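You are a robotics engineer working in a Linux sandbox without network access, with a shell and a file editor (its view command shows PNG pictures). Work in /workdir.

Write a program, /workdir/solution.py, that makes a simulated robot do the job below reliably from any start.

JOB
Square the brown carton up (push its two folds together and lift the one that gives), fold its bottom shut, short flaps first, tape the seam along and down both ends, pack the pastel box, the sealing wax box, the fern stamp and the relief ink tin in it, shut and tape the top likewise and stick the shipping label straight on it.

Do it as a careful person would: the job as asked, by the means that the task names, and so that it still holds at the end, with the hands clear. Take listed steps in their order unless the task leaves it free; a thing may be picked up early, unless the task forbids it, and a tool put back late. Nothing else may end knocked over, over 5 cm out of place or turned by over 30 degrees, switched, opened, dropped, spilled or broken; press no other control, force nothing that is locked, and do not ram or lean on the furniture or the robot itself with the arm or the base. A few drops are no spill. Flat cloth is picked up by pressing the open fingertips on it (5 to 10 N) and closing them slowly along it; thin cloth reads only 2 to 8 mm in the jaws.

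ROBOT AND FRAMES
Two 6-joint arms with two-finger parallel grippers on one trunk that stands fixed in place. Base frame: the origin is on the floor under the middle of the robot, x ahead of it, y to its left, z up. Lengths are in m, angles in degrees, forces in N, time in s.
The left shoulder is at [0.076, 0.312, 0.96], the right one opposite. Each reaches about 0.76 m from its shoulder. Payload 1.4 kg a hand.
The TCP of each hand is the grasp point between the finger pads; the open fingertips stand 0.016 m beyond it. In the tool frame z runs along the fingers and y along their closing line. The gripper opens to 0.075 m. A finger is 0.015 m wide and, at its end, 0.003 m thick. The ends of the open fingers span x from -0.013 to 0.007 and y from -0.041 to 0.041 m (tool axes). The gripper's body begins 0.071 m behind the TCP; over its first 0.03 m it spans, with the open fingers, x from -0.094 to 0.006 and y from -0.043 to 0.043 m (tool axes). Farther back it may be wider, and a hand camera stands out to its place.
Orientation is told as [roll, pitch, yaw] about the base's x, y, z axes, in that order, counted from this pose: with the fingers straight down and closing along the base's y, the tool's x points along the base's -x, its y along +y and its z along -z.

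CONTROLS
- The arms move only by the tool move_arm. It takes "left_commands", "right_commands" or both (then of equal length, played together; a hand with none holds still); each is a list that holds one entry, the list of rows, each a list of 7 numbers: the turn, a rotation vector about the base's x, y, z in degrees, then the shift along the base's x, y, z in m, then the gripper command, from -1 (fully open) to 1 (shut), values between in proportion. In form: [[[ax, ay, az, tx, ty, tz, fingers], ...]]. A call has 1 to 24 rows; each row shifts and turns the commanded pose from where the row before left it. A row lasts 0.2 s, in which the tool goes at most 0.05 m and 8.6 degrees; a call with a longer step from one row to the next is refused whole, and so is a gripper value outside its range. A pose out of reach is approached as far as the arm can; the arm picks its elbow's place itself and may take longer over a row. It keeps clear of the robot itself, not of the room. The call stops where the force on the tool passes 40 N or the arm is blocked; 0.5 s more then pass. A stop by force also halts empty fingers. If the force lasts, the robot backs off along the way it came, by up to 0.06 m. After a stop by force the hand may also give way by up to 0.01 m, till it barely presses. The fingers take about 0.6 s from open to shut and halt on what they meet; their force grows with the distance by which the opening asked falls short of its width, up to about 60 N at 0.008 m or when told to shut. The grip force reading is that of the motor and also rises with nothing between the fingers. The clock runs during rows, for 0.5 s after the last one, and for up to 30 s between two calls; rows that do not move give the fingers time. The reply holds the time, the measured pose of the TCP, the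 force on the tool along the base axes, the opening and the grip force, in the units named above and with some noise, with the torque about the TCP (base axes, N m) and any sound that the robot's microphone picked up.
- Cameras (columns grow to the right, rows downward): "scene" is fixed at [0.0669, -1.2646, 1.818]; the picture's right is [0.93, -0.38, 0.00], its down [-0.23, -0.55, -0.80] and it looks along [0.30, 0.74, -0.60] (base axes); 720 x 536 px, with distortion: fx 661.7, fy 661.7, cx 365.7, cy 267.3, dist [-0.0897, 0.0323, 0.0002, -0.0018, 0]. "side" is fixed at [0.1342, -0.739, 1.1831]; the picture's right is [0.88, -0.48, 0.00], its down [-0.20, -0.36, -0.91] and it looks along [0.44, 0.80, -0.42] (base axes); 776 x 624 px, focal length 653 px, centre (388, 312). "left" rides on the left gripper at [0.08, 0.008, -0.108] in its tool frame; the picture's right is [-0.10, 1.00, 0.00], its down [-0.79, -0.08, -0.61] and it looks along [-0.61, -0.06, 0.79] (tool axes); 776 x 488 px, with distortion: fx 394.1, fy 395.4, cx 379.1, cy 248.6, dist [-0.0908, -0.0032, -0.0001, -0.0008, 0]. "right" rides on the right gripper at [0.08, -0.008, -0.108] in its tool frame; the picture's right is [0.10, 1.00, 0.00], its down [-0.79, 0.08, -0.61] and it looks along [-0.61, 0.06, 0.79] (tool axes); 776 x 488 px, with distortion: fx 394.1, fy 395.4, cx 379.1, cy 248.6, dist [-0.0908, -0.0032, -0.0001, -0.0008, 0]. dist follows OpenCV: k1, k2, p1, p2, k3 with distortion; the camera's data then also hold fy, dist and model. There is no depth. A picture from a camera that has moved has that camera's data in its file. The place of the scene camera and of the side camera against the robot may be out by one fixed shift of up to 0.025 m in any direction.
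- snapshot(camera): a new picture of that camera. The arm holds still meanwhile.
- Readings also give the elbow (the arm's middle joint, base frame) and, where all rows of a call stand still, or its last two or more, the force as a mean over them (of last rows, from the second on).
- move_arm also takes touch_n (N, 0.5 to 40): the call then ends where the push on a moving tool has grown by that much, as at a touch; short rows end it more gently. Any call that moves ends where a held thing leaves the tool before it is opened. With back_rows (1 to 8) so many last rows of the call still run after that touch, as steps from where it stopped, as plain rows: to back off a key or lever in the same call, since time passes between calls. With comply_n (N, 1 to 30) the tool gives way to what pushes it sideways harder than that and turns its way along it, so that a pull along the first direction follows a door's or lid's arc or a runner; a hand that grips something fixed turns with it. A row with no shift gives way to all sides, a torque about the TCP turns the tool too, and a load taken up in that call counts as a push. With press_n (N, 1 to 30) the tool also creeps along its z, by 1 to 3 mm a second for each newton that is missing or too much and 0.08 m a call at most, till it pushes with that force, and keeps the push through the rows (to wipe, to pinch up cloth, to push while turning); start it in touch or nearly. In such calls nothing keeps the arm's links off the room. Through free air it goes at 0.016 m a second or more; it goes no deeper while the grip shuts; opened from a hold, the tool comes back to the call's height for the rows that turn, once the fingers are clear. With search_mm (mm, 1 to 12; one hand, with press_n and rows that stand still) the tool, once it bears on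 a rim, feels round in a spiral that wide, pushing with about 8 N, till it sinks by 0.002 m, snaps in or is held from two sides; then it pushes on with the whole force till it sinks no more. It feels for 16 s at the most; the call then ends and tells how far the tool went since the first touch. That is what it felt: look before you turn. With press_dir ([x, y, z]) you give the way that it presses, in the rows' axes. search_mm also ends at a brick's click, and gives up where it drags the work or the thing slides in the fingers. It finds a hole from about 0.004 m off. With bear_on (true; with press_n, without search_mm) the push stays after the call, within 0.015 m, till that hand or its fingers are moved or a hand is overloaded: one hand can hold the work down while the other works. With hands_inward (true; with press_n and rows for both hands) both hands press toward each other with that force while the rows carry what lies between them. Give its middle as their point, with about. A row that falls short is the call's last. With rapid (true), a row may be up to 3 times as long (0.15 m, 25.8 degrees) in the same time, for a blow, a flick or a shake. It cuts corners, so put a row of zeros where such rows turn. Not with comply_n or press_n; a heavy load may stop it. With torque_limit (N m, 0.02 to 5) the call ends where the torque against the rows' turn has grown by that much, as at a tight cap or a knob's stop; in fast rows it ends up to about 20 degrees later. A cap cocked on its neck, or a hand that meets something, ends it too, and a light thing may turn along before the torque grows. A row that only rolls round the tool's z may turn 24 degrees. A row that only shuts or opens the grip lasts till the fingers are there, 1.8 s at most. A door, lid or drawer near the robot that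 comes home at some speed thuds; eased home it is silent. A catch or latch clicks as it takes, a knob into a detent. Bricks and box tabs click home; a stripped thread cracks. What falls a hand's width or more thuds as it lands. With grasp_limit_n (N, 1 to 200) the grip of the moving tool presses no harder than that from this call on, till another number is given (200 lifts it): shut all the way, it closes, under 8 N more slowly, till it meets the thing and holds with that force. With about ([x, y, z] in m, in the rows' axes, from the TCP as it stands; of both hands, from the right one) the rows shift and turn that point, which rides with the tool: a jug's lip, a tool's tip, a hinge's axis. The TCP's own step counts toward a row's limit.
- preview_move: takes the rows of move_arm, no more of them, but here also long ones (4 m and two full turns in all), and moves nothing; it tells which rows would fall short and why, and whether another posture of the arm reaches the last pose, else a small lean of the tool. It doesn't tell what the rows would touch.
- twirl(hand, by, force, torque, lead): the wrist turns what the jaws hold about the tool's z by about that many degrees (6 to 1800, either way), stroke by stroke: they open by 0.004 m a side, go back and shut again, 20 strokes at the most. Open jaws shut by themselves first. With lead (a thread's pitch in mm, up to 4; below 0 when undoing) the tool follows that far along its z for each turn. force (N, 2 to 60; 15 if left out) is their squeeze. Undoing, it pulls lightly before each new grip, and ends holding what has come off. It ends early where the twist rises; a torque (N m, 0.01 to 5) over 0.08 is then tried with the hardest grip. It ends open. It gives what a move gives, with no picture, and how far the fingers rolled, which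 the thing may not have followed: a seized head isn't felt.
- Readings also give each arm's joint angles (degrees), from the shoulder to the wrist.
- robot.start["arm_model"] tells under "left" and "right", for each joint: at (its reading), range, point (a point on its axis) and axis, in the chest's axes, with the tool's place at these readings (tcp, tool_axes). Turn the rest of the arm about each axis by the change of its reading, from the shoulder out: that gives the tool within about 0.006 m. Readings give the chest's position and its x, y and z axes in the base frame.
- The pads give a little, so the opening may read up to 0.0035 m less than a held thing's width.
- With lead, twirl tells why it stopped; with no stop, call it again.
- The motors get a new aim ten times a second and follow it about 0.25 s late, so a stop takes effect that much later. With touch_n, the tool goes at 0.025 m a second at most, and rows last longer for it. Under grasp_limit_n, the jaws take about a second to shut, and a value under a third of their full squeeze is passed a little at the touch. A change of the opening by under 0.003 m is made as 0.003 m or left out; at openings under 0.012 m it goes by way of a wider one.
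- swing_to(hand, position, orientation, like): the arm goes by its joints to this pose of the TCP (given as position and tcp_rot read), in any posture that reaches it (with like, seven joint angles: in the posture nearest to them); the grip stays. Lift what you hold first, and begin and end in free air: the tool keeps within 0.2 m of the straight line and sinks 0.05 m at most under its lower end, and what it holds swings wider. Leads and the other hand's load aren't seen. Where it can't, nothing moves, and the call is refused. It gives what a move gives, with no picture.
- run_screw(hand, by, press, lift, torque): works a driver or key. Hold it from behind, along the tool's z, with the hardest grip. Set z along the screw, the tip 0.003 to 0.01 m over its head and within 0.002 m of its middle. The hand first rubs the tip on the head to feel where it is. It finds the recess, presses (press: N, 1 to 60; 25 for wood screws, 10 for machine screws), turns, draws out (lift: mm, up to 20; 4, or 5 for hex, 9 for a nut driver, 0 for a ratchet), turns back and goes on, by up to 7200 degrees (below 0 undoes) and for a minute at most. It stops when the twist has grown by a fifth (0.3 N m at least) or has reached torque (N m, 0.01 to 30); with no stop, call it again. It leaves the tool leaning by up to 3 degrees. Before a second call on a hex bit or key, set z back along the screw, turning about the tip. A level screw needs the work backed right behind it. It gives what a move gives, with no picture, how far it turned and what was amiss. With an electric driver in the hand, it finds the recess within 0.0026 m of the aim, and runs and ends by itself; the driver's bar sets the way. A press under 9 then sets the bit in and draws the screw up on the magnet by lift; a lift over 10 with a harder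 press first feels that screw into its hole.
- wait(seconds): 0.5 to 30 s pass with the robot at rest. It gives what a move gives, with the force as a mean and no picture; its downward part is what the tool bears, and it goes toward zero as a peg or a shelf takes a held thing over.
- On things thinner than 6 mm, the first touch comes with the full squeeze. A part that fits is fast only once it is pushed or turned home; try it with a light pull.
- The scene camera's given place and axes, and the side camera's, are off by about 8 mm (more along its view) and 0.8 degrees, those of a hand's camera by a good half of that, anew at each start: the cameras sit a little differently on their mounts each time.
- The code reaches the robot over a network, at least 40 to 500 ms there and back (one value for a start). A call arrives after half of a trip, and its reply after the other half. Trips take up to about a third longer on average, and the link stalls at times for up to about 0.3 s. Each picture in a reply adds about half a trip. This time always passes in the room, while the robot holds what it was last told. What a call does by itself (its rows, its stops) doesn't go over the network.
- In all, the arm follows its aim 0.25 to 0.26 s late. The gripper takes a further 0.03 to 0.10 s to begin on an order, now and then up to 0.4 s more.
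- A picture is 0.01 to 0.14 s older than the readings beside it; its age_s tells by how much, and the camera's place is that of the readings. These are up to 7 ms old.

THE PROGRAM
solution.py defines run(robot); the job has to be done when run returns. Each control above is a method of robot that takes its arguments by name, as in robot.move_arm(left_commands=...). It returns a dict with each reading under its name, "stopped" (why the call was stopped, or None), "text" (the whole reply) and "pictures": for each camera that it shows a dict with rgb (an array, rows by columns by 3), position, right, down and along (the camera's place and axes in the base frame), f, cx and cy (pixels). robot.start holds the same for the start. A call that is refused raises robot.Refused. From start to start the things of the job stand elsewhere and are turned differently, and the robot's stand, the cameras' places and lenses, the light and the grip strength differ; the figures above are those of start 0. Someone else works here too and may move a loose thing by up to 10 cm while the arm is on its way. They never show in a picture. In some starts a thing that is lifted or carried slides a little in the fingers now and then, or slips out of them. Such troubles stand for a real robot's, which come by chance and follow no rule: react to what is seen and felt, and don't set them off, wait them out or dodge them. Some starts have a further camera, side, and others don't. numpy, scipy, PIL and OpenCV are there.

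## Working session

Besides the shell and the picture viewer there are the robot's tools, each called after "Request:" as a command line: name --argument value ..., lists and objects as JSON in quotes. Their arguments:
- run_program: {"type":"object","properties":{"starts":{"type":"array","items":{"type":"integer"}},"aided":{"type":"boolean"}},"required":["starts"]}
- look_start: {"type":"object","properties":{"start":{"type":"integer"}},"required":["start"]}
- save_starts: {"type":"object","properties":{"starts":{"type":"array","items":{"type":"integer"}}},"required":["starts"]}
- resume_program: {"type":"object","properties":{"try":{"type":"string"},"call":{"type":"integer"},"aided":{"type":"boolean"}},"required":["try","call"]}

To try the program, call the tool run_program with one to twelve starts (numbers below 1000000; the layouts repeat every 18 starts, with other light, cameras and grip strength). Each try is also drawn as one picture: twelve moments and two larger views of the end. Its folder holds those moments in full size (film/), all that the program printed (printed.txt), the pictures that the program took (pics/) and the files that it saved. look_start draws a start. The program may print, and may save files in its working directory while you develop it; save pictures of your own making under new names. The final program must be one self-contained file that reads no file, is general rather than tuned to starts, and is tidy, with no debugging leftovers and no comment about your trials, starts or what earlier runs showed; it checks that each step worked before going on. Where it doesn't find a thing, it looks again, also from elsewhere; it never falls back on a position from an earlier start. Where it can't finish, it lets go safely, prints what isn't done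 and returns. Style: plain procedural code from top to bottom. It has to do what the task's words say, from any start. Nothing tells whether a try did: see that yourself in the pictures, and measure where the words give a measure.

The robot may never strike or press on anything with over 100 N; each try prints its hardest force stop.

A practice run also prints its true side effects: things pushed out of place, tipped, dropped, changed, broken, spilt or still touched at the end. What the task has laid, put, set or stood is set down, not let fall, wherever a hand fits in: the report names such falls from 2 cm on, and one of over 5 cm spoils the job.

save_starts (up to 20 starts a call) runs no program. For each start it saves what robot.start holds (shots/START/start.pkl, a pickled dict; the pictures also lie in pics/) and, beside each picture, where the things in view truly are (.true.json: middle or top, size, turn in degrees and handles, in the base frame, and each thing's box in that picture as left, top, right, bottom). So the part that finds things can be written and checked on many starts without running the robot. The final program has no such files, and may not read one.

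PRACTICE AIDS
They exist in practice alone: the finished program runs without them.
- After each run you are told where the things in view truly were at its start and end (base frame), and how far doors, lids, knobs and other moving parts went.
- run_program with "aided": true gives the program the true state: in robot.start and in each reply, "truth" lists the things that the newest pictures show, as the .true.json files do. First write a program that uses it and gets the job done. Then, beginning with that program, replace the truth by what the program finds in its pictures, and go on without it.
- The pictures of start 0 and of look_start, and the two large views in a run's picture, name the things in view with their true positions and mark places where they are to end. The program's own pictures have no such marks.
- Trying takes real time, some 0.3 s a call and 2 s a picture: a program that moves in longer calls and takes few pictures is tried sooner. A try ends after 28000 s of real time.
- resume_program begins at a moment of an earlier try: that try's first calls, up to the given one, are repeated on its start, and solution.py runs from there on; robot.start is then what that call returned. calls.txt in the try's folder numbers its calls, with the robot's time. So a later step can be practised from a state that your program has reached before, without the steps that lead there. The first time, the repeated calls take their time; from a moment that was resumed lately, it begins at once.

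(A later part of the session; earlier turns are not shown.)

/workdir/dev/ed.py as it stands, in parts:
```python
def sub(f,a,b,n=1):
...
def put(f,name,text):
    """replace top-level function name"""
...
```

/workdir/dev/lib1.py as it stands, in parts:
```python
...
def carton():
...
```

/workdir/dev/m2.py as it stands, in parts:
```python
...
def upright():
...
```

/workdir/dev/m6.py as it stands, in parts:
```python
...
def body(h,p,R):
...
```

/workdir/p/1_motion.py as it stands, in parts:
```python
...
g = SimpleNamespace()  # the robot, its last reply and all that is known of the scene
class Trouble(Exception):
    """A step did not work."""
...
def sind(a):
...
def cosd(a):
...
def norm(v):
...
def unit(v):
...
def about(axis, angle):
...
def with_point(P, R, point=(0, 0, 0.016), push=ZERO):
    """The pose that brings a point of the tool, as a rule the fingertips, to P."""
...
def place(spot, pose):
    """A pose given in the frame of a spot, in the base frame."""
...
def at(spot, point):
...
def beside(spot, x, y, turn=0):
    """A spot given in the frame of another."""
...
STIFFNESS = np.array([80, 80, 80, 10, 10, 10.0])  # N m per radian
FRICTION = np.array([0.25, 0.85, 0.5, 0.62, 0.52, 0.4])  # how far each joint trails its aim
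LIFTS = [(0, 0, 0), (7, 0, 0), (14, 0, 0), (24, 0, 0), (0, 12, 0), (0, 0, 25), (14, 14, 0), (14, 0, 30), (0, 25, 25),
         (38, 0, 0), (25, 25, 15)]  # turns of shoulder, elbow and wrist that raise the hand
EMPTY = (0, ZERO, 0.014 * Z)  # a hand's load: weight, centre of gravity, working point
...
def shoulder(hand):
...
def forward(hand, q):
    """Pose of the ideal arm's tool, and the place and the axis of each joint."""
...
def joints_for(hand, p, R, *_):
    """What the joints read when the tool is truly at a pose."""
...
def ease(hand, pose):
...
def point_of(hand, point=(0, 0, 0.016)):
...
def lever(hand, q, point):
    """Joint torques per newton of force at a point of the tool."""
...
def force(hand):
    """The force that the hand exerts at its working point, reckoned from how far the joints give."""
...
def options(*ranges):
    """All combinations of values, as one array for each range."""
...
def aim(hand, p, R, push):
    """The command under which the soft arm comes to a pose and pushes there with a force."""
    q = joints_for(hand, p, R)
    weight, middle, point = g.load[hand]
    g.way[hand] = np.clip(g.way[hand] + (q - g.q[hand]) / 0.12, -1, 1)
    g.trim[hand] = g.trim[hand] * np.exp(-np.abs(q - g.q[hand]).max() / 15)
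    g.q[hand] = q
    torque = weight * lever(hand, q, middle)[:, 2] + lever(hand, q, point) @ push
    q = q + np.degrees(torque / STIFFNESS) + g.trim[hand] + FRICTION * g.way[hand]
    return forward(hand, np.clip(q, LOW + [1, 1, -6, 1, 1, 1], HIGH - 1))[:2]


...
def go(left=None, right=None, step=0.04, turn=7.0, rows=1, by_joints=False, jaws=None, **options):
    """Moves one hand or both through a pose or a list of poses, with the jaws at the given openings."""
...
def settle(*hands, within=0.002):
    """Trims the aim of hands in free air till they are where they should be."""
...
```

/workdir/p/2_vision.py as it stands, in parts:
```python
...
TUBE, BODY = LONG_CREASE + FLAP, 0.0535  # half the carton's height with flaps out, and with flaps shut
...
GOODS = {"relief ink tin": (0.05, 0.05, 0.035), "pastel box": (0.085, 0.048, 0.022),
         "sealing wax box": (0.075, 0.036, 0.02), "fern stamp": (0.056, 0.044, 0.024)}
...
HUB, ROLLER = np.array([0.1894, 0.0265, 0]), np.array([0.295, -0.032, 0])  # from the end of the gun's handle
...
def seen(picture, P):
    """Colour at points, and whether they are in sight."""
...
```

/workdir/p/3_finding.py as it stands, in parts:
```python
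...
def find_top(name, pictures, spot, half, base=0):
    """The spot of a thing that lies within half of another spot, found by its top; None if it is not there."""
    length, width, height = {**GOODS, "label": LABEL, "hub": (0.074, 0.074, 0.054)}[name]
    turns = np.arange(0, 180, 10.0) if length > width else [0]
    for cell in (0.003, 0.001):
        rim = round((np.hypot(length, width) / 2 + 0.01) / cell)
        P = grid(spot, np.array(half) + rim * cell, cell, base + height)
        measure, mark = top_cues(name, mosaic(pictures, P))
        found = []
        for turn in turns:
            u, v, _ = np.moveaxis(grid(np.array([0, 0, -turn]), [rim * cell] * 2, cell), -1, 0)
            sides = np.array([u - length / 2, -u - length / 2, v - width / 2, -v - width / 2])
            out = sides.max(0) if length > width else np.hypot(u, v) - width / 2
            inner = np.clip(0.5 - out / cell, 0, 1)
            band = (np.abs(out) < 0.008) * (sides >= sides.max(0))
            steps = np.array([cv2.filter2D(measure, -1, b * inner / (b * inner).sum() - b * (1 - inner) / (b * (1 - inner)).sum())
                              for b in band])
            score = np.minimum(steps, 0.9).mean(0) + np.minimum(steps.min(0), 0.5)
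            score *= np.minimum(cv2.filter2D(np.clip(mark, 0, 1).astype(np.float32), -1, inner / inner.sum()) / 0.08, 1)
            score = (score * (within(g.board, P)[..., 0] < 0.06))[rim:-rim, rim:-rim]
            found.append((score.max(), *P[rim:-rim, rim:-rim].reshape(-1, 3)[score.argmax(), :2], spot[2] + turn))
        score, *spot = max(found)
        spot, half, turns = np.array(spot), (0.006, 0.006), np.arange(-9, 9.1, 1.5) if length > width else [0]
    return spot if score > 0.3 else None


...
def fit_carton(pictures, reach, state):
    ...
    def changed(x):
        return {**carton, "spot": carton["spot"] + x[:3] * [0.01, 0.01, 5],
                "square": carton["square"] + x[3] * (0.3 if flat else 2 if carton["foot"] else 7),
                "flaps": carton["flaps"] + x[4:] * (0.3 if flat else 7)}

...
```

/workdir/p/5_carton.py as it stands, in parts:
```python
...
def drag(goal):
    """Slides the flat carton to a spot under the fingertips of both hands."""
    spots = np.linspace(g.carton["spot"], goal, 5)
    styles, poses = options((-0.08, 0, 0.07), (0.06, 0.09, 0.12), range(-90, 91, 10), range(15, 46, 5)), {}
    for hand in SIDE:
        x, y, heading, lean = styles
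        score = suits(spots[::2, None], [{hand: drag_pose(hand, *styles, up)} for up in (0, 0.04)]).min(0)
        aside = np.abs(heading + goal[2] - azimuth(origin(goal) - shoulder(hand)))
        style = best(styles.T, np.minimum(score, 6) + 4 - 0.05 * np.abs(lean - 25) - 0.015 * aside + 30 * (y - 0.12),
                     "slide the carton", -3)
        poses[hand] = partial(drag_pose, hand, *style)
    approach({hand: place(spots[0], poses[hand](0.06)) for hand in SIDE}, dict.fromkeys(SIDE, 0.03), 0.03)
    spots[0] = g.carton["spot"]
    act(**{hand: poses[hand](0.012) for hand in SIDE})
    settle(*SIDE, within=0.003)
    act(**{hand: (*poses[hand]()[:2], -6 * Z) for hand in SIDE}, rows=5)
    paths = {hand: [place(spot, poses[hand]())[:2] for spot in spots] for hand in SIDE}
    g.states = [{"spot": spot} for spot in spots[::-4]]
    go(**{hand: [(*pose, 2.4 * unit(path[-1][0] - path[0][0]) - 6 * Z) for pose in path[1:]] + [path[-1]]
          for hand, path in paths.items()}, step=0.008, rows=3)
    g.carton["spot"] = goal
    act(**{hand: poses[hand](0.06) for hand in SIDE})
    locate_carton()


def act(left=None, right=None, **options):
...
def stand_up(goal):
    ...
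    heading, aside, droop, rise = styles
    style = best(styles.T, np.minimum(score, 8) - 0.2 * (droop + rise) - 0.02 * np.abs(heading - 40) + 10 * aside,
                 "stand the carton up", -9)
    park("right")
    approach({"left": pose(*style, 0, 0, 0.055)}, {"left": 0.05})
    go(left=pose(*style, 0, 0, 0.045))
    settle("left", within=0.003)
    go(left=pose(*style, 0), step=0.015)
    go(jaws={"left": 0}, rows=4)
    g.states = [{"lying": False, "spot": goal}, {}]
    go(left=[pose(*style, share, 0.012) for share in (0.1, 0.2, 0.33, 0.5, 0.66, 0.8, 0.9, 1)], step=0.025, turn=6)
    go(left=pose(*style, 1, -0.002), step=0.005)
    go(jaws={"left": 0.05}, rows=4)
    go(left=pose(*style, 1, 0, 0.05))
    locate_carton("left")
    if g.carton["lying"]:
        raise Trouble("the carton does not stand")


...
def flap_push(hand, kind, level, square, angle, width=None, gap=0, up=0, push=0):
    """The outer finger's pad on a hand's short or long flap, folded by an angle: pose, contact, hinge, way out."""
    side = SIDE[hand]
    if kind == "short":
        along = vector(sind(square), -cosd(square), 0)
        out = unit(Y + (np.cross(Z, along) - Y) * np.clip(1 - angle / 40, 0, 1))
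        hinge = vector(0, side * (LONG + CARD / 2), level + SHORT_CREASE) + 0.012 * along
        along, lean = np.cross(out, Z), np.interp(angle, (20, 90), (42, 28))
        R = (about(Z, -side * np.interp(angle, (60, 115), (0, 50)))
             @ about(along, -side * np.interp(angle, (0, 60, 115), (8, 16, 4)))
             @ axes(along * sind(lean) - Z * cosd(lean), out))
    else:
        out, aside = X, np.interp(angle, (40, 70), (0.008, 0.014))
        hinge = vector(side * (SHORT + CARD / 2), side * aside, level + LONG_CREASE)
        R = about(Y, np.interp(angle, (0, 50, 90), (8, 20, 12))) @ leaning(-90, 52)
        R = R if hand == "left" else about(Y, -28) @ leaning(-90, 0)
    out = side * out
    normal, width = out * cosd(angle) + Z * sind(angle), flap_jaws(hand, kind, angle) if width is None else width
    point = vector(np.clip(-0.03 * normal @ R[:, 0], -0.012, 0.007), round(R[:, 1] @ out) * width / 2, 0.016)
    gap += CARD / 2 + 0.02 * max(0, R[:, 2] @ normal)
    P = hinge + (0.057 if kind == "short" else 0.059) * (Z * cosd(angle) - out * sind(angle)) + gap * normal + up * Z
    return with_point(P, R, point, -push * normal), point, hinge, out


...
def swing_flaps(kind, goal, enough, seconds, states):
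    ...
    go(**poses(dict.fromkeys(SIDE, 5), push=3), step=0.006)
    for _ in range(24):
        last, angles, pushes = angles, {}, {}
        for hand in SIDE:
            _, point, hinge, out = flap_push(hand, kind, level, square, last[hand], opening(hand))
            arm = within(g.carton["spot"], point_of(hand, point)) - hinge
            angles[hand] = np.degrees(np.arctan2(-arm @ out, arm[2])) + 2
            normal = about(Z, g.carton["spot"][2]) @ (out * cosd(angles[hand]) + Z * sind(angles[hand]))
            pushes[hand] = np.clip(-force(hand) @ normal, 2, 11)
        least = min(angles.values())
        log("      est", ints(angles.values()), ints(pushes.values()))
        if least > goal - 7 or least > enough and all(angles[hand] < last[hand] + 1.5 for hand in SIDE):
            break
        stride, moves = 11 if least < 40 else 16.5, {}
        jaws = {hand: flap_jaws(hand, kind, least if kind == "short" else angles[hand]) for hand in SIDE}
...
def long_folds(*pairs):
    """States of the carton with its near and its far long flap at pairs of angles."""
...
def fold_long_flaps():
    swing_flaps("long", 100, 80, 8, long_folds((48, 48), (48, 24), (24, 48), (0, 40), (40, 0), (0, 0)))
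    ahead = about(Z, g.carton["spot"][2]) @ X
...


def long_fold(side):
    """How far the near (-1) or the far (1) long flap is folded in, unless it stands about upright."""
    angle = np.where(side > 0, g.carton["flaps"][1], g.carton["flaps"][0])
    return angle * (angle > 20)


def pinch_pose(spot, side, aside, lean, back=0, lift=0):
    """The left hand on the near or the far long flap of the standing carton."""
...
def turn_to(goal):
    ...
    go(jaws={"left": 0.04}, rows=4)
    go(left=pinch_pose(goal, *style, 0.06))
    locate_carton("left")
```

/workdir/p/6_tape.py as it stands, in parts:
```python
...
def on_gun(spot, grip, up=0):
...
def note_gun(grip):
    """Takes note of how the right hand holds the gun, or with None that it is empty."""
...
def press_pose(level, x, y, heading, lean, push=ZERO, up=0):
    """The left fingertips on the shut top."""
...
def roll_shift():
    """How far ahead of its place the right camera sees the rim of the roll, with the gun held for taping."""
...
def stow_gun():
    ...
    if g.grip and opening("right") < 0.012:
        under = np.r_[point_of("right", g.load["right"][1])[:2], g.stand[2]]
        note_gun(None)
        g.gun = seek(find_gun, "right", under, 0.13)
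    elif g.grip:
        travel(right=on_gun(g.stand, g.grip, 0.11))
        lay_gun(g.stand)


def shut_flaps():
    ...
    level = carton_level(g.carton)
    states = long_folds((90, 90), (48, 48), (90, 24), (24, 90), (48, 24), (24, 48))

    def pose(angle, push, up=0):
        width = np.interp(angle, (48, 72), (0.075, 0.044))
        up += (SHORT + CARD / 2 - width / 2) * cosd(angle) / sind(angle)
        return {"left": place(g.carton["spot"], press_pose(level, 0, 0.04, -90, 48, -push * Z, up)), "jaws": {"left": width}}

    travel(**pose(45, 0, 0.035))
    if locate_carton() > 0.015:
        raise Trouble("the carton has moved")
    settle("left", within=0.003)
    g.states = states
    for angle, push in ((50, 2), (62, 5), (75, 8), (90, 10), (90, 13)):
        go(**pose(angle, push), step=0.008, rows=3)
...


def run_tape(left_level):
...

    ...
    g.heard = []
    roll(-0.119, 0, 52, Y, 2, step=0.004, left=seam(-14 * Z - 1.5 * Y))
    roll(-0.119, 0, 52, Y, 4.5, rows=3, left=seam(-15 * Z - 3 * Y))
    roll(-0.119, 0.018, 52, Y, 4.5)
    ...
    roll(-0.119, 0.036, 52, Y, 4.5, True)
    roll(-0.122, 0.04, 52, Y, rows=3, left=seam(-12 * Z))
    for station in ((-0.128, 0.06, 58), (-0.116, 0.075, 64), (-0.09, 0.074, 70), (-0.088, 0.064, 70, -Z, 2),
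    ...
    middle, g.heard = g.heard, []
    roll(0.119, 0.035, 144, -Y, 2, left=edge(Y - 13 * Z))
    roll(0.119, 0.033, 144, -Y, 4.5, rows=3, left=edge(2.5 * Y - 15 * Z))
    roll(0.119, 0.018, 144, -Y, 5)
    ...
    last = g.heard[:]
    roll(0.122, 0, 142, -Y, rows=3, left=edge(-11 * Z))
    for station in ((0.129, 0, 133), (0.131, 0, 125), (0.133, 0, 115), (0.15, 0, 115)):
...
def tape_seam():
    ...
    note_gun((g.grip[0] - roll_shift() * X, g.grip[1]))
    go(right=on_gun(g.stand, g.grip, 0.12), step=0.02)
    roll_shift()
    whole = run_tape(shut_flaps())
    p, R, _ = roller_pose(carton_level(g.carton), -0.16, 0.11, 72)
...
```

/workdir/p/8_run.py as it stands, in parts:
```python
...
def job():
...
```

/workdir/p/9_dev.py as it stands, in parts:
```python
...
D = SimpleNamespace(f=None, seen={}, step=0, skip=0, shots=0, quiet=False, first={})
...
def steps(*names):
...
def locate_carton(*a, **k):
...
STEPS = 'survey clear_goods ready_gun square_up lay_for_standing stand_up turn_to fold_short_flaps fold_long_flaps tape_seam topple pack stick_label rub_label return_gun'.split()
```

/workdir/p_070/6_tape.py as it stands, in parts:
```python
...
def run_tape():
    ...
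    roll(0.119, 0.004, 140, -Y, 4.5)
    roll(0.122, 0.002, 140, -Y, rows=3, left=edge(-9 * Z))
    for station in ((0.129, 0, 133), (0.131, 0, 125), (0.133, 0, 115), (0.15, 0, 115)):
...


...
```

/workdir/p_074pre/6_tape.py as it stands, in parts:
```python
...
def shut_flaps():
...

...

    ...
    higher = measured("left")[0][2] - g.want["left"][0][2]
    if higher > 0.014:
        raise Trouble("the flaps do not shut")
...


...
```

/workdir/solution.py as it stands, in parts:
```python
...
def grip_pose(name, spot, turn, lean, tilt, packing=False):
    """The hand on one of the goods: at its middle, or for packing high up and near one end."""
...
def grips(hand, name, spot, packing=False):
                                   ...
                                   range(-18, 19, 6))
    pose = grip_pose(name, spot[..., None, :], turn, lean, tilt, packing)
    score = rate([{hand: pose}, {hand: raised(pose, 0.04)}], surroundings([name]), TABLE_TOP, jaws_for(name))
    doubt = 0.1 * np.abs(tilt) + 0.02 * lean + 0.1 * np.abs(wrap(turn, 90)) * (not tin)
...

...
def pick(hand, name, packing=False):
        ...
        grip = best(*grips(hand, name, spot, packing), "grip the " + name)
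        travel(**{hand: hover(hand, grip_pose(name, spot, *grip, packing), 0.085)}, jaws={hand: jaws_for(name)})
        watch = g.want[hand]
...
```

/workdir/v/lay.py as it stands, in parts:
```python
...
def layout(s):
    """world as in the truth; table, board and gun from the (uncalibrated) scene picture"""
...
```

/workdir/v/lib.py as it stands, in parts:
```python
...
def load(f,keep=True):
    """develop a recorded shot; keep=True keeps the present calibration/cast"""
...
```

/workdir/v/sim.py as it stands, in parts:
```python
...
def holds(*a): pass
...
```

View /workdir/view/a.jpg

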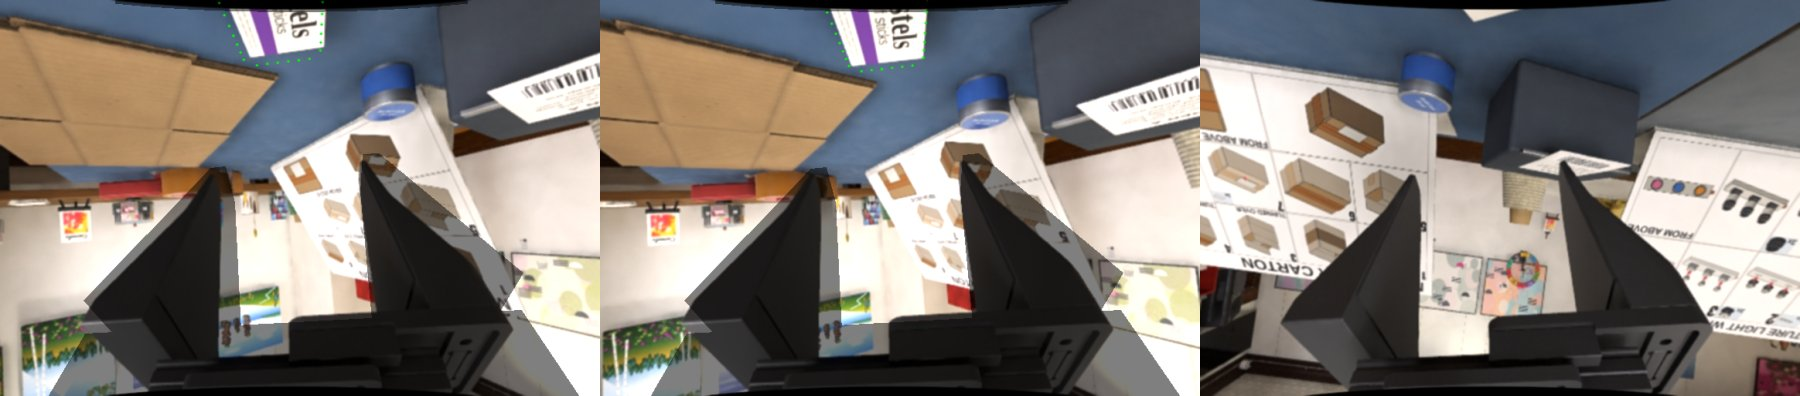

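```bash
cd /workdir; cat > /tmp/e.py <<'EOF'
exec(open('/workdir/dev/ed.py').read())
sub(1,'''    torque = weight * lever(hand, q, middle)[:, 2] + lever(hand, q, point) @ push
    q = q + np.degrees(torque / STIFFNESS) + g.trim[hand] + FRICTION * g.way[hand]
''','''    sag = np.degrees(weight * lever(hand, q, middle)[:, 2] / STIFFNESS)
    give = np.degrees(lever(hand, q, point) @ push / STIFFNESS)
    give *= min(1, MOST_GIVE / (norm((sag + give) @ forward(hand, q)[3]) + 1e-9))
    q = q + sag + give + g.trim[hand] + FRICTION * g.way[hand]
''')
sub(1,'''LIFTS = [''','''MOST_GIVE = 15  # the arm counts as blocked where the tool trails its aim by some 20 degrees
LIFTS = [''')
sub(3,'''    return spot if score > 0.3 else None
''','''    corners = at(spot, options((-1, 1), (-1, 1), [1]).T * (length / 2 + 0.003, width / 2 + 0.003, base + height))
    cut_off = name in GOODS and np.any([seen(picture, corners)[1] for picture in pictures], 0).sum() < 3
    return spot if score > 0.3 and not cut_off else None
''')
sub(3,'''                "flaps": carton["flaps"] + x[4:] * (0.3 if flat else 7)}''','''                "flaps": carton["flaps"] + x[4:] * 7 * (carton["flaps"] > 0)}''')
put(4,'hover','''
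def hover(hand, pose):
    """A pose from which the camera sees what the hand would grip at another, leaning no more than reach demands."""
    out = np.cross(unit((pose[0] - shoulder(hand)) * [1, 1, 0]), Z)
    p, R = pose[0] + 0.088 * unit(Z - 2 * pose[1][:, 2]), about(out, np.arange(0, 40, 3.0)) @ pose[1]
    return p, R[np.argmax(np.minimum(ease(hand, (p, R)), 5))]
''')
sub(4,'hover(hand, grip_pose(name, spot, *grip, packing), 0.085)','hover(hand, grip_pose(name, spot, *grip, packing))')
sub(4,'''            break
    pose = grip_pose''','''            break
    else:
        raise Trouble("the " + name + " is not where it was seen")
    pose = grip_pose''')
# flaps
sub(5,'''    return with_point(P, R, point, -push * normal), point, hinge, out
''','''    slope = angle - np.interp(angle, (40, 65), (0, 12)) * (kind == "long" and hand == "left")
    return with_point(P, R, point, -push * (out * cosd(slope) + Z * sind(slope))), point, hinge, out
''')
sub(5,'np.clip(-force(hand) @ normal, 2, 11)','np.clip(-force(hand) @ normal, 2, 11 if kind == "short" else 8)')
sub(5,'''    go(jaws={"left": 0}, rows=4)
    g.states = [{"lying": False, "spot": goal}, {}]
''','''    go(jaws={"left": 0}, rows=4)
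    holds("left", 0.001, 0.008)
    g.states = [{"lying": False, "spot": goal}, {}]
''')
sub(5,'''    go(jaws={"left": 0}, rows=4)
    go(left=[pinch_pose(spot''','''    go(jaws={"left": 0}, rows=4)
    holds("left", 0.001, 0.008)
    go(left=[pinch_pose(spot''')
sub(5,'''    go(left=pinch_pose(goal, *style, 0.06))
    locate_carton("left")''','''    go(left=pinch_pose(goal, *style, 0.06))
    if locate_carton("left") > 0.025:
        raise Trouble("the carton has not come along")''')
sub(5,'''    """How far the near (-1) or the far (1) long flap is folded in, unless it stands about upright."""
    angle = np.where(side > 0, g.carton["flaps"][1], g.carton["flaps"][0])
    return angle * (angle > 20)''','''    """How far the near (-1) or the far (1) long flap is folded in."""
    return np.where(side > 0, g.carton["flaps"][1], g.carton["flaps"][0])''')
# tape
sub(6,'''    states = long_folds((90, 90), (48, 48), (90, 24), (24, 90), (48, 24), (24, 48))

''','''
''')
sub(6,'''    if locate_carton() > 0.015:
        raise Trouble("the carton has moved")
    settle("left", within=0.003)
    g.states = states
    for angle, push in ((50, 2), (62, 5), (75, 8), (90, 10), (90, 13)):''','''    if locate_carton() > 0.015:
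        raise Trouble("the carton has moved")
    settle("left", within=0.003)
    g.states = long_folds((90, 90), (52, 52), (90, 24), (24, 90), (48, 24), (24, 48))
    for angle, push in ((50, 2), (62, 5), (75, 8), (90, 10), (90, 12)):''')
sub(6,'''    locate_carton()
    g.states = states
    if higher > 0.014 or min(g.carton["flaps"][:2]) < 65:''','''    if higher > 0.014:''')
sub(6,'seam(-14 * Z - 1.5 * Y)','seam(-12 * Z - 1.5 * Y)')
sub(6,'seam(-15 * Z - 3 * Y)','seam(-12 * Z - 3 * Y)')
sub(6,'edge(Y - 13 * Z)','edge(Y - 11 * Z)')
sub(6,'edge(2.5 * Y - 15 * Z)','edge(3 * Y - 11 * Z)')
sub(6,'go(right=on_gun(g.stand, g.grip, 0.12), step=0.02)\n    roll_shift()\n','go(right=on_gun(g.stand, g.grip, 0.065), step=0.02)\n')
sub(6,'on_gun(g.stand, g.grip, 0.11)','on_gun(g.stand, g.grip, 0.065)')
sub(6,'''        under = np.r_[point_of("right", g.load["right"][1])[:2], g.stand[2]]
        note_gun(None)
        g.gun = seek''','''        under = np.r_[point_of("right", g.load["right"][1])[:2], g.stand[2]]
        note_gun(None)
        g.gun = beside(under, *-HUB[:2])
        g.gun = seek''')
sub(5,'(48, 48), (48, 24), (24, 48), (0, 40), (40, 0), (0, 0)','(52, 52), (48, 24), (24, 48), (0, 40), (40, 0), (0, 0)')
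EOF
python3 /tmp/e.py; cat > /tmp/q.py <<'EOF'
exec(open('/workdir/v/lay.py').read())
layout(0)
for level in (TUBE,BODY):
  for spot in ((0.46,-0.1,45),(0.44,-0.16,35),(0.48,-0.08,45)):
    out=[]
    for pose in (press_pose(level,0,0.04,-90,48,-12*Z-3*Y),press_pose(level,0,0.04,-90,48,-12*Z),press_pose(level,0.053,0.045,-146,72,-9*Z),press_pose(level,0.053,0.045,-146,72,3*Y-11*Z)):
        p,R,F=place(np.array(spot),pose); q=joints_for('left',p,R); give=np.degrees(lever('left',q,EMPTY[2])@F/STIFFNESS); s=min(1,15/norm(give@forward('left',q)[3]))
        out.append((round(float(s*norm(F)),1),(give*s).round(0)[3:].tolist(),round(1000*float(norm(forward('left',q+s*give)[0]-forward('left',q)[0])))))
    print(level,spot,out)
EOF
python3 /tmp/q.py; grep -n "" runs/074_start16/calls.txt | grep " 577.5 s"; grep -E "^== " runs/074_start{5,9,14,16,36}/log.txt | grep -E "tape_seam" | awk -F: '!s[$1]++'
```

```text
0.12190000000000001 (0.46, -0.1, 45) [(12.4, [8.0, 0.0, -0.0], 85), (9.6, [9.0, 0.0, -0.0], 83), (9.0, [4.0, 7.0, 0.0], 57), (10.5, [6.0, 7.0, 1.0], 71)]
0.12190000000000001 (0.44, -0.16, 35) [(12.4, [8.0, 0.0, 0.0], 89), (9.4, [9.0, 0.0, 0.0], 85), (9.0, [3.0, 7.0, 0.0], 61), (10.7, [5.0, 8.0, 1.0], 76)]
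0.12190000000000001 (0.48, -0.08, 45) [(12.4, [8.0, 0.0, 0.0], 85), (9.6, [9.0, 0.0, 0.0], 83), (9.0, [3.0, 7.0, 0.0], 57), (10.8, [6.0, 8.0, 1.0], 73)]
0.0535 (0.46, -0.1, 45) [(12.4, [8.0, -0.0, -0.0], 84), (9.7, [9.0, 0.0, 0.0], 85), (9.0, [4.0, 7.0, 0.0], 57), (10.5, [6.0, 7.0, 1.0], 73)]
0.0535 (0.44, -0.16, 35) [(12.4, [8.0, 0.0, 0.0], 89), (9.5, [9.0, 0.0, 0.0], 88), (9.0, [3.0, 7.0, 0.0], 62), (10.6, [5.0, 8.0, 1.0], 78)]
0.0535 (0.48, -0.08, 45) [(12.4, [8.0, 0.0, 0.0], 84), (9.7, [9.0, 0.0, 0.0], 85), (9.0, [3.0, 7.0, 0.0], 57), (10.7, [5.0, 8.0, 1.0], 75)]
280:280 577.5 s move_arm
runs/074_start5/log.txt:== 13 tape_seam  t=595.0 real=1535
runs/074_start9/log.txt:== 11 tape_seam  t=550.2 real=1423
runs/074_start14/log.txt:== 11 tape_seam  t=537.4 real=1297
runs/074_start16/log.txt:== 11 tape_seam  t=577.5 real=1429
runs/074_start36/log.txt:== 11 tape_seam  t=487.2 real=1105
```

```bash
cd /workdir; cat > /tmp/e.py <<'EOF'
exec(open('/workdir/dev/ed.py').read())
sub(1,'MOST_GIVE = 15 ','MOST_GIVE = 16.5 ')
sub(6,'-90, 48, -push * Z, up))','-90, 48, -push * (Z + 0.15 * Y), up))')
sub(6,'left=seam(-12 * Z))','left=seam(-11 * Z - 1.5 * Y))')
sub(6,'left=edge(-11 * Z))','left=edge(-9 * Z))')
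EOF
python3 /tmp/e.py; cat > dev/tail <<'EOF'
#!/bin/bash
# dev/tail minutes 'first line of job' [occurrence] [prefix statements]: build that runs the job from that line on
cd /workdir; python3 - "$2" "${3:-1}" "$4" <<'PY'
import sys,re
src=open('p/8_run.py').read(); body=re.search(r'def job\(\):\n(.*?)\n\n',src,re.S).group(1).split('\n')
i=[k for k,l in enumerate(body) if sys.argv[1] in l][int(sys.argv[2])-1]
open('x/tail.py','w').write('steps(*STEPS)\ndef job():\n    D.step = D.skip - 1\n'+(f'    {sys.argv[3]}\n' if sys.argv[3] else '')+'\n'.join(body[i:])+'\n')
PY
dev/go $1 tail; cat x/tail.py
EOF
chmod +x dev/tail; dev/tail 45 'attempt(topple)' 1 'attempt(shut_and_tape)'; grep " 487.2 s" runs/074_start36/calls.txt
```

```text
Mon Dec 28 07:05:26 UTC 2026
steps(*STEPS)
def job():
    D.step = D.skip - 1
    attempt(shut_and_tape)
    attempt(topple)
    attempt(stand_up, packing_spot())
    for name in SLOTS:
        attempt(pack, name)
    close_end()
    attempt(stick_label)
    attempt(rub_label)
    attempt(return_gun)
    park("left", "right")
201 487.2 s move_arm
```

Request:
resume_program --try "074_start36" --call 201 --aided true

```text
start 36: the program ran to its end; ended at 1570 s after 520 calls; force stops 0; side effects: none; picture: runs/075_start36/film.png
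truly, at the start (base frame, m): pastel box middle [0.405, 0.252, 0.731], turned -26.0 degrees; brown carton inside top [0.498, -0.047, 0.793], turned -111.0 degrees; sealing wax box middle [0.414, 0.148, 0.73], turned -4.0 degrees; fern stamp middle [0.572, 0.229, 0.732], turned -149.0 degrees; relief ink tin middle [0.535, 0.124, 0.737], turned 62.0 degrees; shipping label middle [0.703, 0.185, 0.795], turned -78.0 degrees; brown carton back bottom flap middle [0.409, -0.163, 0.731], turned to 0.0 degrees (shut 90.0, open 0.0); brown carton right bottom flap middle [0.4, -0.197, 0.724], turned to -0.0 degrees (shut 90.0, open 0.0); brown carton front bottom flap middle [0.459, -0.032, 0.722], turned to 0.0 degrees (shut 90.0, open 0.0); brown carton back wall middle [0.489, -0.194, 0.731], turned to 178.0 degrees (shut 90.0, open 0.0); brown carton left bottom flap middle [0.476, -0.001, 0.728], turned to 0.0 degrees (shut 90.0, open 0.0); brown carton right wall middle [0.477, -0.227, 0.724], turned to 2.0 degrees (shut 90.0, open 0.0); brown carton left wall middle [0.553, -0.031, 0.728], turned to 2.0 degrees (shut 90.0, open 0.0); brown carton back top flap middle [0.57, -0.225, 0.731], turned to 0.0 degrees (shut 90.0, open 0.0); brown carton right top flap middle [0.554, -0.256, 0.724], turned to -0.0 degrees (shut 90.0, open 0.0); brown carton front top flap middle [0.62, -0.095, 0.722], turned to 0.0 degrees (shut 90.0, open 0.0)
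truly, at the end (base frame, m): brown carton middle [0.526, -0.051, 0.772], turned -49.0 degrees; pastel box middle [0.421, -0.065, 0.738], turned 45.0 degrees; brown carton inside top [0.472, -0.097, 0.728], turned -49.0 degrees; sealing wax box middle [0.502, -0.161, 0.737], turned 37.0 degrees; fern stamp middle [0.455, -0.116, 0.735], turned -47.0 degrees; relief ink tin middle [0.45, -0.117, 0.765], turned 30.0 degrees; shipping label middle [0.703, 0.185, 0.795], turned -78.0 degrees; red tape gun middle [0.557, -0.501, 0.749], turned 32.0 degrees; brown carton left top flap middle [0.429, -0.045, 0.819], turned to 89.8 degrees (shut 90.0, open 0.0); brown carton front top flap middle [0.499, -0.074, 0.823], turned to 90.1 degrees (shut 90.0, open 0.0); brown carton back top flap middle [0.449, -0.126, 0.823], turned to 90.1 degrees (shut 90.0, open 0.0); brown carton left wall middle [0.404, -0.019, 0.772], turned to 87.2 degrees (shut 90.0, open 0.0); brown carton right top flap middle [0.519, -0.155, 0.819], turned to 89.8 degrees (shut 90.0, open 0.0); brown carton back wall middle [0.422, -0.149, 0.772], turned to 92.8 degrees (shut 90.0, open 0.0); brown carton left bottom flap middle [0.429, -0.045, 0.725], turned to 89.7 degrees (shut 90.0, open 0.0); brown carton right wall middle [0.544, -0.181, 0.772], turned to 87.2 degrees (shut 90.0, open 0.0)
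truly, parts that move: brown carton back bottom flap turns from 90 (shut) to 0 (open) degrees: 0 at the start, -7.6 to 90.3 on the way, 90 at the end; brown carton right bottom flap turns from 90 (shut) to 0 (open) degrees: -0 at the start, -1.1 to 145.1 on the way, 89.7 at the end; brown carton front bottom flap turns from 90 (shut) to 0 (open) degrees: 0 at the start, -3.6 to 90.3 on the way, 90 at the end; brown carton back wall turns from 90 (shut) to 0 (open) degrees: 178 at the start, 45 to 178 on the way, 92.8 at the end; brown carton left bottom flap turns from 90 (shut) to 0 (open) degrees: 0 at the start, 0 to 146.7 on the way, 89.7 at the end; brown carton right wall turns from 90 (shut) to 0 (open) degrees: 2 at the start, 2 to 135 on the way, 87.2 at the end; brown carton left wall turns from 90 (shut) to 0 (open) degrees: 2 at the start, 2 to 135 on the way, 87.2 at the end; brown carton back top flap turns from 90 (shut) to 0 (open) degrees: 0 at the start, -0.8 to 90.4 on the way, 90.1 at the end
shut and tape: the gun is caught
shut and tape: the tape does not hold the flaps from end to end
pack: an arm fell short of its way: stopped in row 1 (left hand): the held thing left the tool; the commanded pose is now the measured one
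```

Request:
resume_program --try "074_start16" --call 280 --aided true

```text
start 16: the program ran to its end; ended at 578 s after 0 calls; force stops 0; side effects: none; picture: runs/076_start16/film.png
truly, at the start (base frame, m): brown carton middle [0.412, -0.166, 0.722], turned -81.0 degrees; pastel box middle [0.335, 0.123, 0.731], turned -16.0 degrees; brown carton inside top [0.368, -0.173, 0.793], turned -81.0 degrees; sealing wax box middle [0.26, 0.02, 0.73], turned -70.0 degrees; fern stamp middle [0.44, 0.143, 0.732], turned -149.0 degrees; relief ink tin middle [0.364, 0.0, 0.737], turned -28.0 degrees; shipping label middle [0.522, 0.069, 0.795], turned -83.0 degrees; brown carton left bottom flap middle [0.325, -0.144, 0.728], turned to 0.0 degrees (shut 90.0, open 0.0); brown carton front bottom flap middle [0.326, -0.179, 0.722], turned to 0.0 degrees (shut 90.0, open 0.0); brown carton left wall middle [0.407, -0.132, 0.728], turned to 2.0 degrees (shut 90.0, open 0.0); brown carton back bottom flap middle [0.347, -0.318, 0.731], turned to 0.0 degrees (shut 90.0, open 0.0); brown carton left top flap middle [0.488, -0.119, 0.728], turned to 0.0 degrees (shut 90.0, open 0.0); brown carton back wall middle [0.433, -0.305, 0.731], turned to 178.0 degrees (shut 90.0, open 0.0); brown carton front top flap middle [0.497, -0.153, 0.722], turned to 0.0 degrees (shut 90.0, open 0.0); brown carton right bottom flap middle [0.356, -0.352, 0.724], turned to -0.0 degrees (shut 90.0, open 0.0); brown carton right wall middle [0.438, -0.34, 0.724], turned to 2.0 degrees (shut 90.0, open 0.0)
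truly, at the end (base frame, m): brown carton middle [0.405, -0.151, 0.841], turned -42.0 degrees; pastel box middle [0.343, 0.213, 0.731], turned -35.0 degrees; brown carton inside top [0.453, -0.098, 0.886], turned -42.0 degrees; sealing wax box middle [0.342, 0.396, 0.73], turned 17.0 degrees; fern stamp middle [0.417, 0.301, 0.732], turned -90.0 degrees; relief ink tin middle [0.518, 0.307, 0.737], turned -27.0 degrees; shipping label middle [0.522, 0.069, 0.795], turned -83.0 degrees; brown carton front bottom flap middle [0.424, -0.13, 0.914], turned to 53.0 degrees (shut 90.0, open 0.0); brown carton back bottom flap middle [0.487, -0.07, 0.914], turned to 52.7 degrees (shut 90.0, open 0.0); brown carton right bottom flap middle [0.51, -0.147, 0.889], turned to 89.5 degrees (shut 90.0, open 0.0); brown carton left bottom flap middle [0.402, -0.053, 0.889], turned to 89.5 degrees (shut 90.0, open 0.0); brown carton back wall middle [0.507, -0.049, 0.841], turned to 92.8 degrees (shut 90.0, open 0.0); brown carton right wall middle [0.535, -0.172, 0.841], turned to 87.2 degrees (shut 90.0, open 0.0); brown carton left wall middle [0.377, -0.028, 0.841], turned to 87.2 degrees (shut 90.0, open 0.0); brown carton front top flap middle [0.406, -0.15, 0.755], turned to 1.5 degrees (shut 90.0, open 0.0); brown carton right top flap middle [0.535, -0.172, 0.759], turned to -0.0 degrees (shut 90.0, open 0.0)
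truly, parts that move: brown carton left bottom flap turns from 90 (shut) to 0 (open) degrees: 0 at the start, -0.4 to 146.3 on the way, 89.5 at the end; brown carton front bottom flap turns from 90 (shut) to 0 (open) degrees: 0 at the start, -3.3 to 90.3 on the way, 53 at the end; brown carton left wall turns from 90 (shut) to 0 (open) degrees: 2 at the start, 2 to 135 on the way, 87.2 at the end; brown carton back bottom flap turns from 90 (shut) to 0 (open) degrees: 0 at the start, -7.7 to 90.3 on the way, 52.7 at the end; brown carton left top flap turns from 90 (shut) to 0 (open) degrees: 0 at the start, 0 to 0 on the way, 0 at the end; brown carton back wall turns from 90 (shut) to 0 (open) degrees: 178 at the start, 45 to 178 on the way, 92.8 at the end; brown carton front top flap turns from 90 (shut) to 0 (open) degrees: 0 at the start, 0 to 8.6 on the way, 1.5 at the end; brown carton right bottom flap turns from 90 (shut) to 0 (open) degrees: -0 at the start, -0.1 to 146.2 on the way, 89.5 at the end
```

```bash
cd /workdir; F='shot|fit |^    [a-z~^]|^     *[~^]|^  File|^$'; grep -E "^==|RETRY|heard \[" runs/075_start36/log.txt | cut -c1-150; grep -v -E "$F" runs/075_start36/log.txt | sed -n '12,62p' | cut -c1-175
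```

```text
== 11 tape_seam  t=487.2 real=0
RETRY shut_and_tape the gun is caught
== 12 tape_seam  t=638.0 real=283
   heard ['rip'] ['rip', 'snap'] []
RETRY shut_and_tape the tape does not hold the flaps from end to end
== 13 tape_seam  t=820.2 real=628
   heard ['rip', 'rip'] ['rip', 'rip', 'rip', 'rip', 'rip', 'rip', 'rip', 'rip', 'rip'] ['rip', 'rip', 'rip']
== 14 topple  t=967.3 real=1006
== 15 stand_up  t=1037.2 real=1144
== 16 pack pastel box t=1082.0 real=1207
== 17 pack sealing wax box t=1118.5 real=1269
== 18 pack fern stamp t=1150.0 real=1328
== 19 pack relief ink tin t=1181.1 real=1388
RETRY pack an arm fell short of its way: stopped in row 1 (left hand): the held thing left the tool; the commanded pose is now the measured one
== 20 pack relief ink tin t=1225.7 real=1457
== 21 turn_to  t=1225.7 real=1460
== 22 fold_short_flaps  t=1258.3 real=1510
== 23 turn_to  t=1319.4 real=1619
== 24 fold_long_flaps  t=1363.0 real=1686
== 25 tape_seam  t=1413.1 real=1789
   heard ['rip', 'rip'] ['rip', 'rip', 'rip', 'rip', 'rip', 'rip', 'rip', 'rip', 'rip'] ['rip', 'rip', 'rip']
== DEADLINE
t505.0 R 534,-538,743 e1,-1,-2/0 F0,0,-1 m5 w21.8 
   roll shift 4.00000000000008 0.448709
t507.4 R 530,-540,806 e-1,-1,-4/0 F0,0,0 m6 w21.8 
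t511.9 L 446,-63,979 e1,0,-1/0 F1,-1,-1 m29 
   LOCATED 476,-100,42 sq87 fl54,52,90,90 moved1 err 1,1,-0.6 th87
t517.1 L 441,-60,932 e-3,5,-8/2 F1,-1,-2 m34  | c476,-100,841 psi43 th87 bb53 fb56
t518.8 L 442,-61,924 e-3,4,-9/2 F0,0,-4 m34 w56.8  | c476,-101,841 psi42 th87 bb66 fb68
t520.3 L 441,-61,912 e-4,4,-12/2 F0,0,-6 m35 w43.9  | c476,-101,841 psi42 th87 bb81 fb83
t521.8 L 443,-63,904 e-2,1,-6/1 F1,-1,-9 m37 w43.9  | c476,-101,841 psi42 th87 
t523.3 L 444,-65,903 e-1,0,-7/1 F0,0,-10 m37 w43.9 
t531.4 R 668,-304,1036 e-2,2,3/1 F0,0,0 m9 w21.8 
t533.1 R 672,-310,981 e-1,0,2/1 F0,0,0 m12 w21.8 
      roller -2,-138,3 true 3,-142,12
   roll shift 0.40000000000010166 0.53104067
t534.8 R 671,-307,976 e0,0,-1/1 F0,0,0 m13 w21.8 
      roller 1,-135,-2 true 3,-143,7
t536.7 L 447,-67,902 e2,-3,0/1 F0,0,-11 m37 w43.9 R 659,-294,976 e-1,1,-2/2 F-1,2,-1 m17 w21.8 
      roller -2,-114,1 true 1,-123,9
   TEXT ['heard: rip']
t538.2 L 447,-69,903 e2,-4,0/1 F1,-1,-11 m37 w43.9 R 658,-293,974 e-3,1,-4/2 F-2,4,-1 m17 w21.8 
      roller -2,-112,0 true 2,-122,9
t539.6 R 657,-290,985 e-4,3,-10/3 F-3,3,-1 m16 w21.8  | c473,-97,841 psi43 th87 
      roller -2,-107,14 true -3,-123,20
t541.3 R 659,-289,1005 e-3,4,-10/3 F-3,3,0 m14 w21.8 
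      roller 0,-108,34 true 0,-121,43
t542.8 L 448,-68,902 e3,-4,0/1 F-1,1,-10 m37 w43.9 R 656,-289,1017 e-1,-3,-3/1 F0,1,-1 m15 w21.8 
      roller 1,-122,41 true 0,-123,49
t544.8 R 649,-281,1049 e-1,0,-6/1 F0,0,0 m15 w21.8 
      roller 1,-126,58 true -1,-124,62
t547.1 R 631,-261,1078 e0,0,-6/1 F1,1,0 m19 w21.8 
      roller 0,-116,73 true -1,-115,78
t549.6 R 601,-228,1095 e-1,0,-1/1 F1,1,-1 m27 w21.8 
      roller 1,-90,78 true 2,-89,82
t551.0 R 600,-228,1077 e0,-1,-6/1 F1,1,-1 m29 w21.8 
      roller -1,-91,59 true -2,-89,65
   TEXT ['heard: snap, rip']
t552.1 R 599,-227,1077 e1,-3,-6/1 F0,1,-4 m30 w21.8 
      roller 0,-90,58 true 0,-87,64
   TEXT ['heard: rip']
t553.4 R 595,-221,1078 e3,-4,1/1 F0,1,-7 m32 w21.8 
      roller 4,-87,63 true 5,-85,64
   TEXT ['heard: rip']
t556.5 R 555,-178,1082 e5,-4,1/2 F0,1,-6 m41 w21.8 
      roller 5,-35,64 true 7,-33,64
t558.1 L 448,-50,933 e3,0,1/0 F0,0,0 m41 w43.9 
   TEXT ['heard: rip']
t560.8 L 490,-8,928 e0,2,0/0 F0,0,0 m16 
t561.8 L 491,-16,911 e2,2,0/1 F0,-1,-1 m19 
t563.5 L 490,-15,898 e1,3,0/1 F0,-1,-9 m19 
   TEXT ['heard: rip, rip']
t567.7 R 486,-110,1095 e3,-5,0/2 F0,2,-7 m49 w21.8 
```

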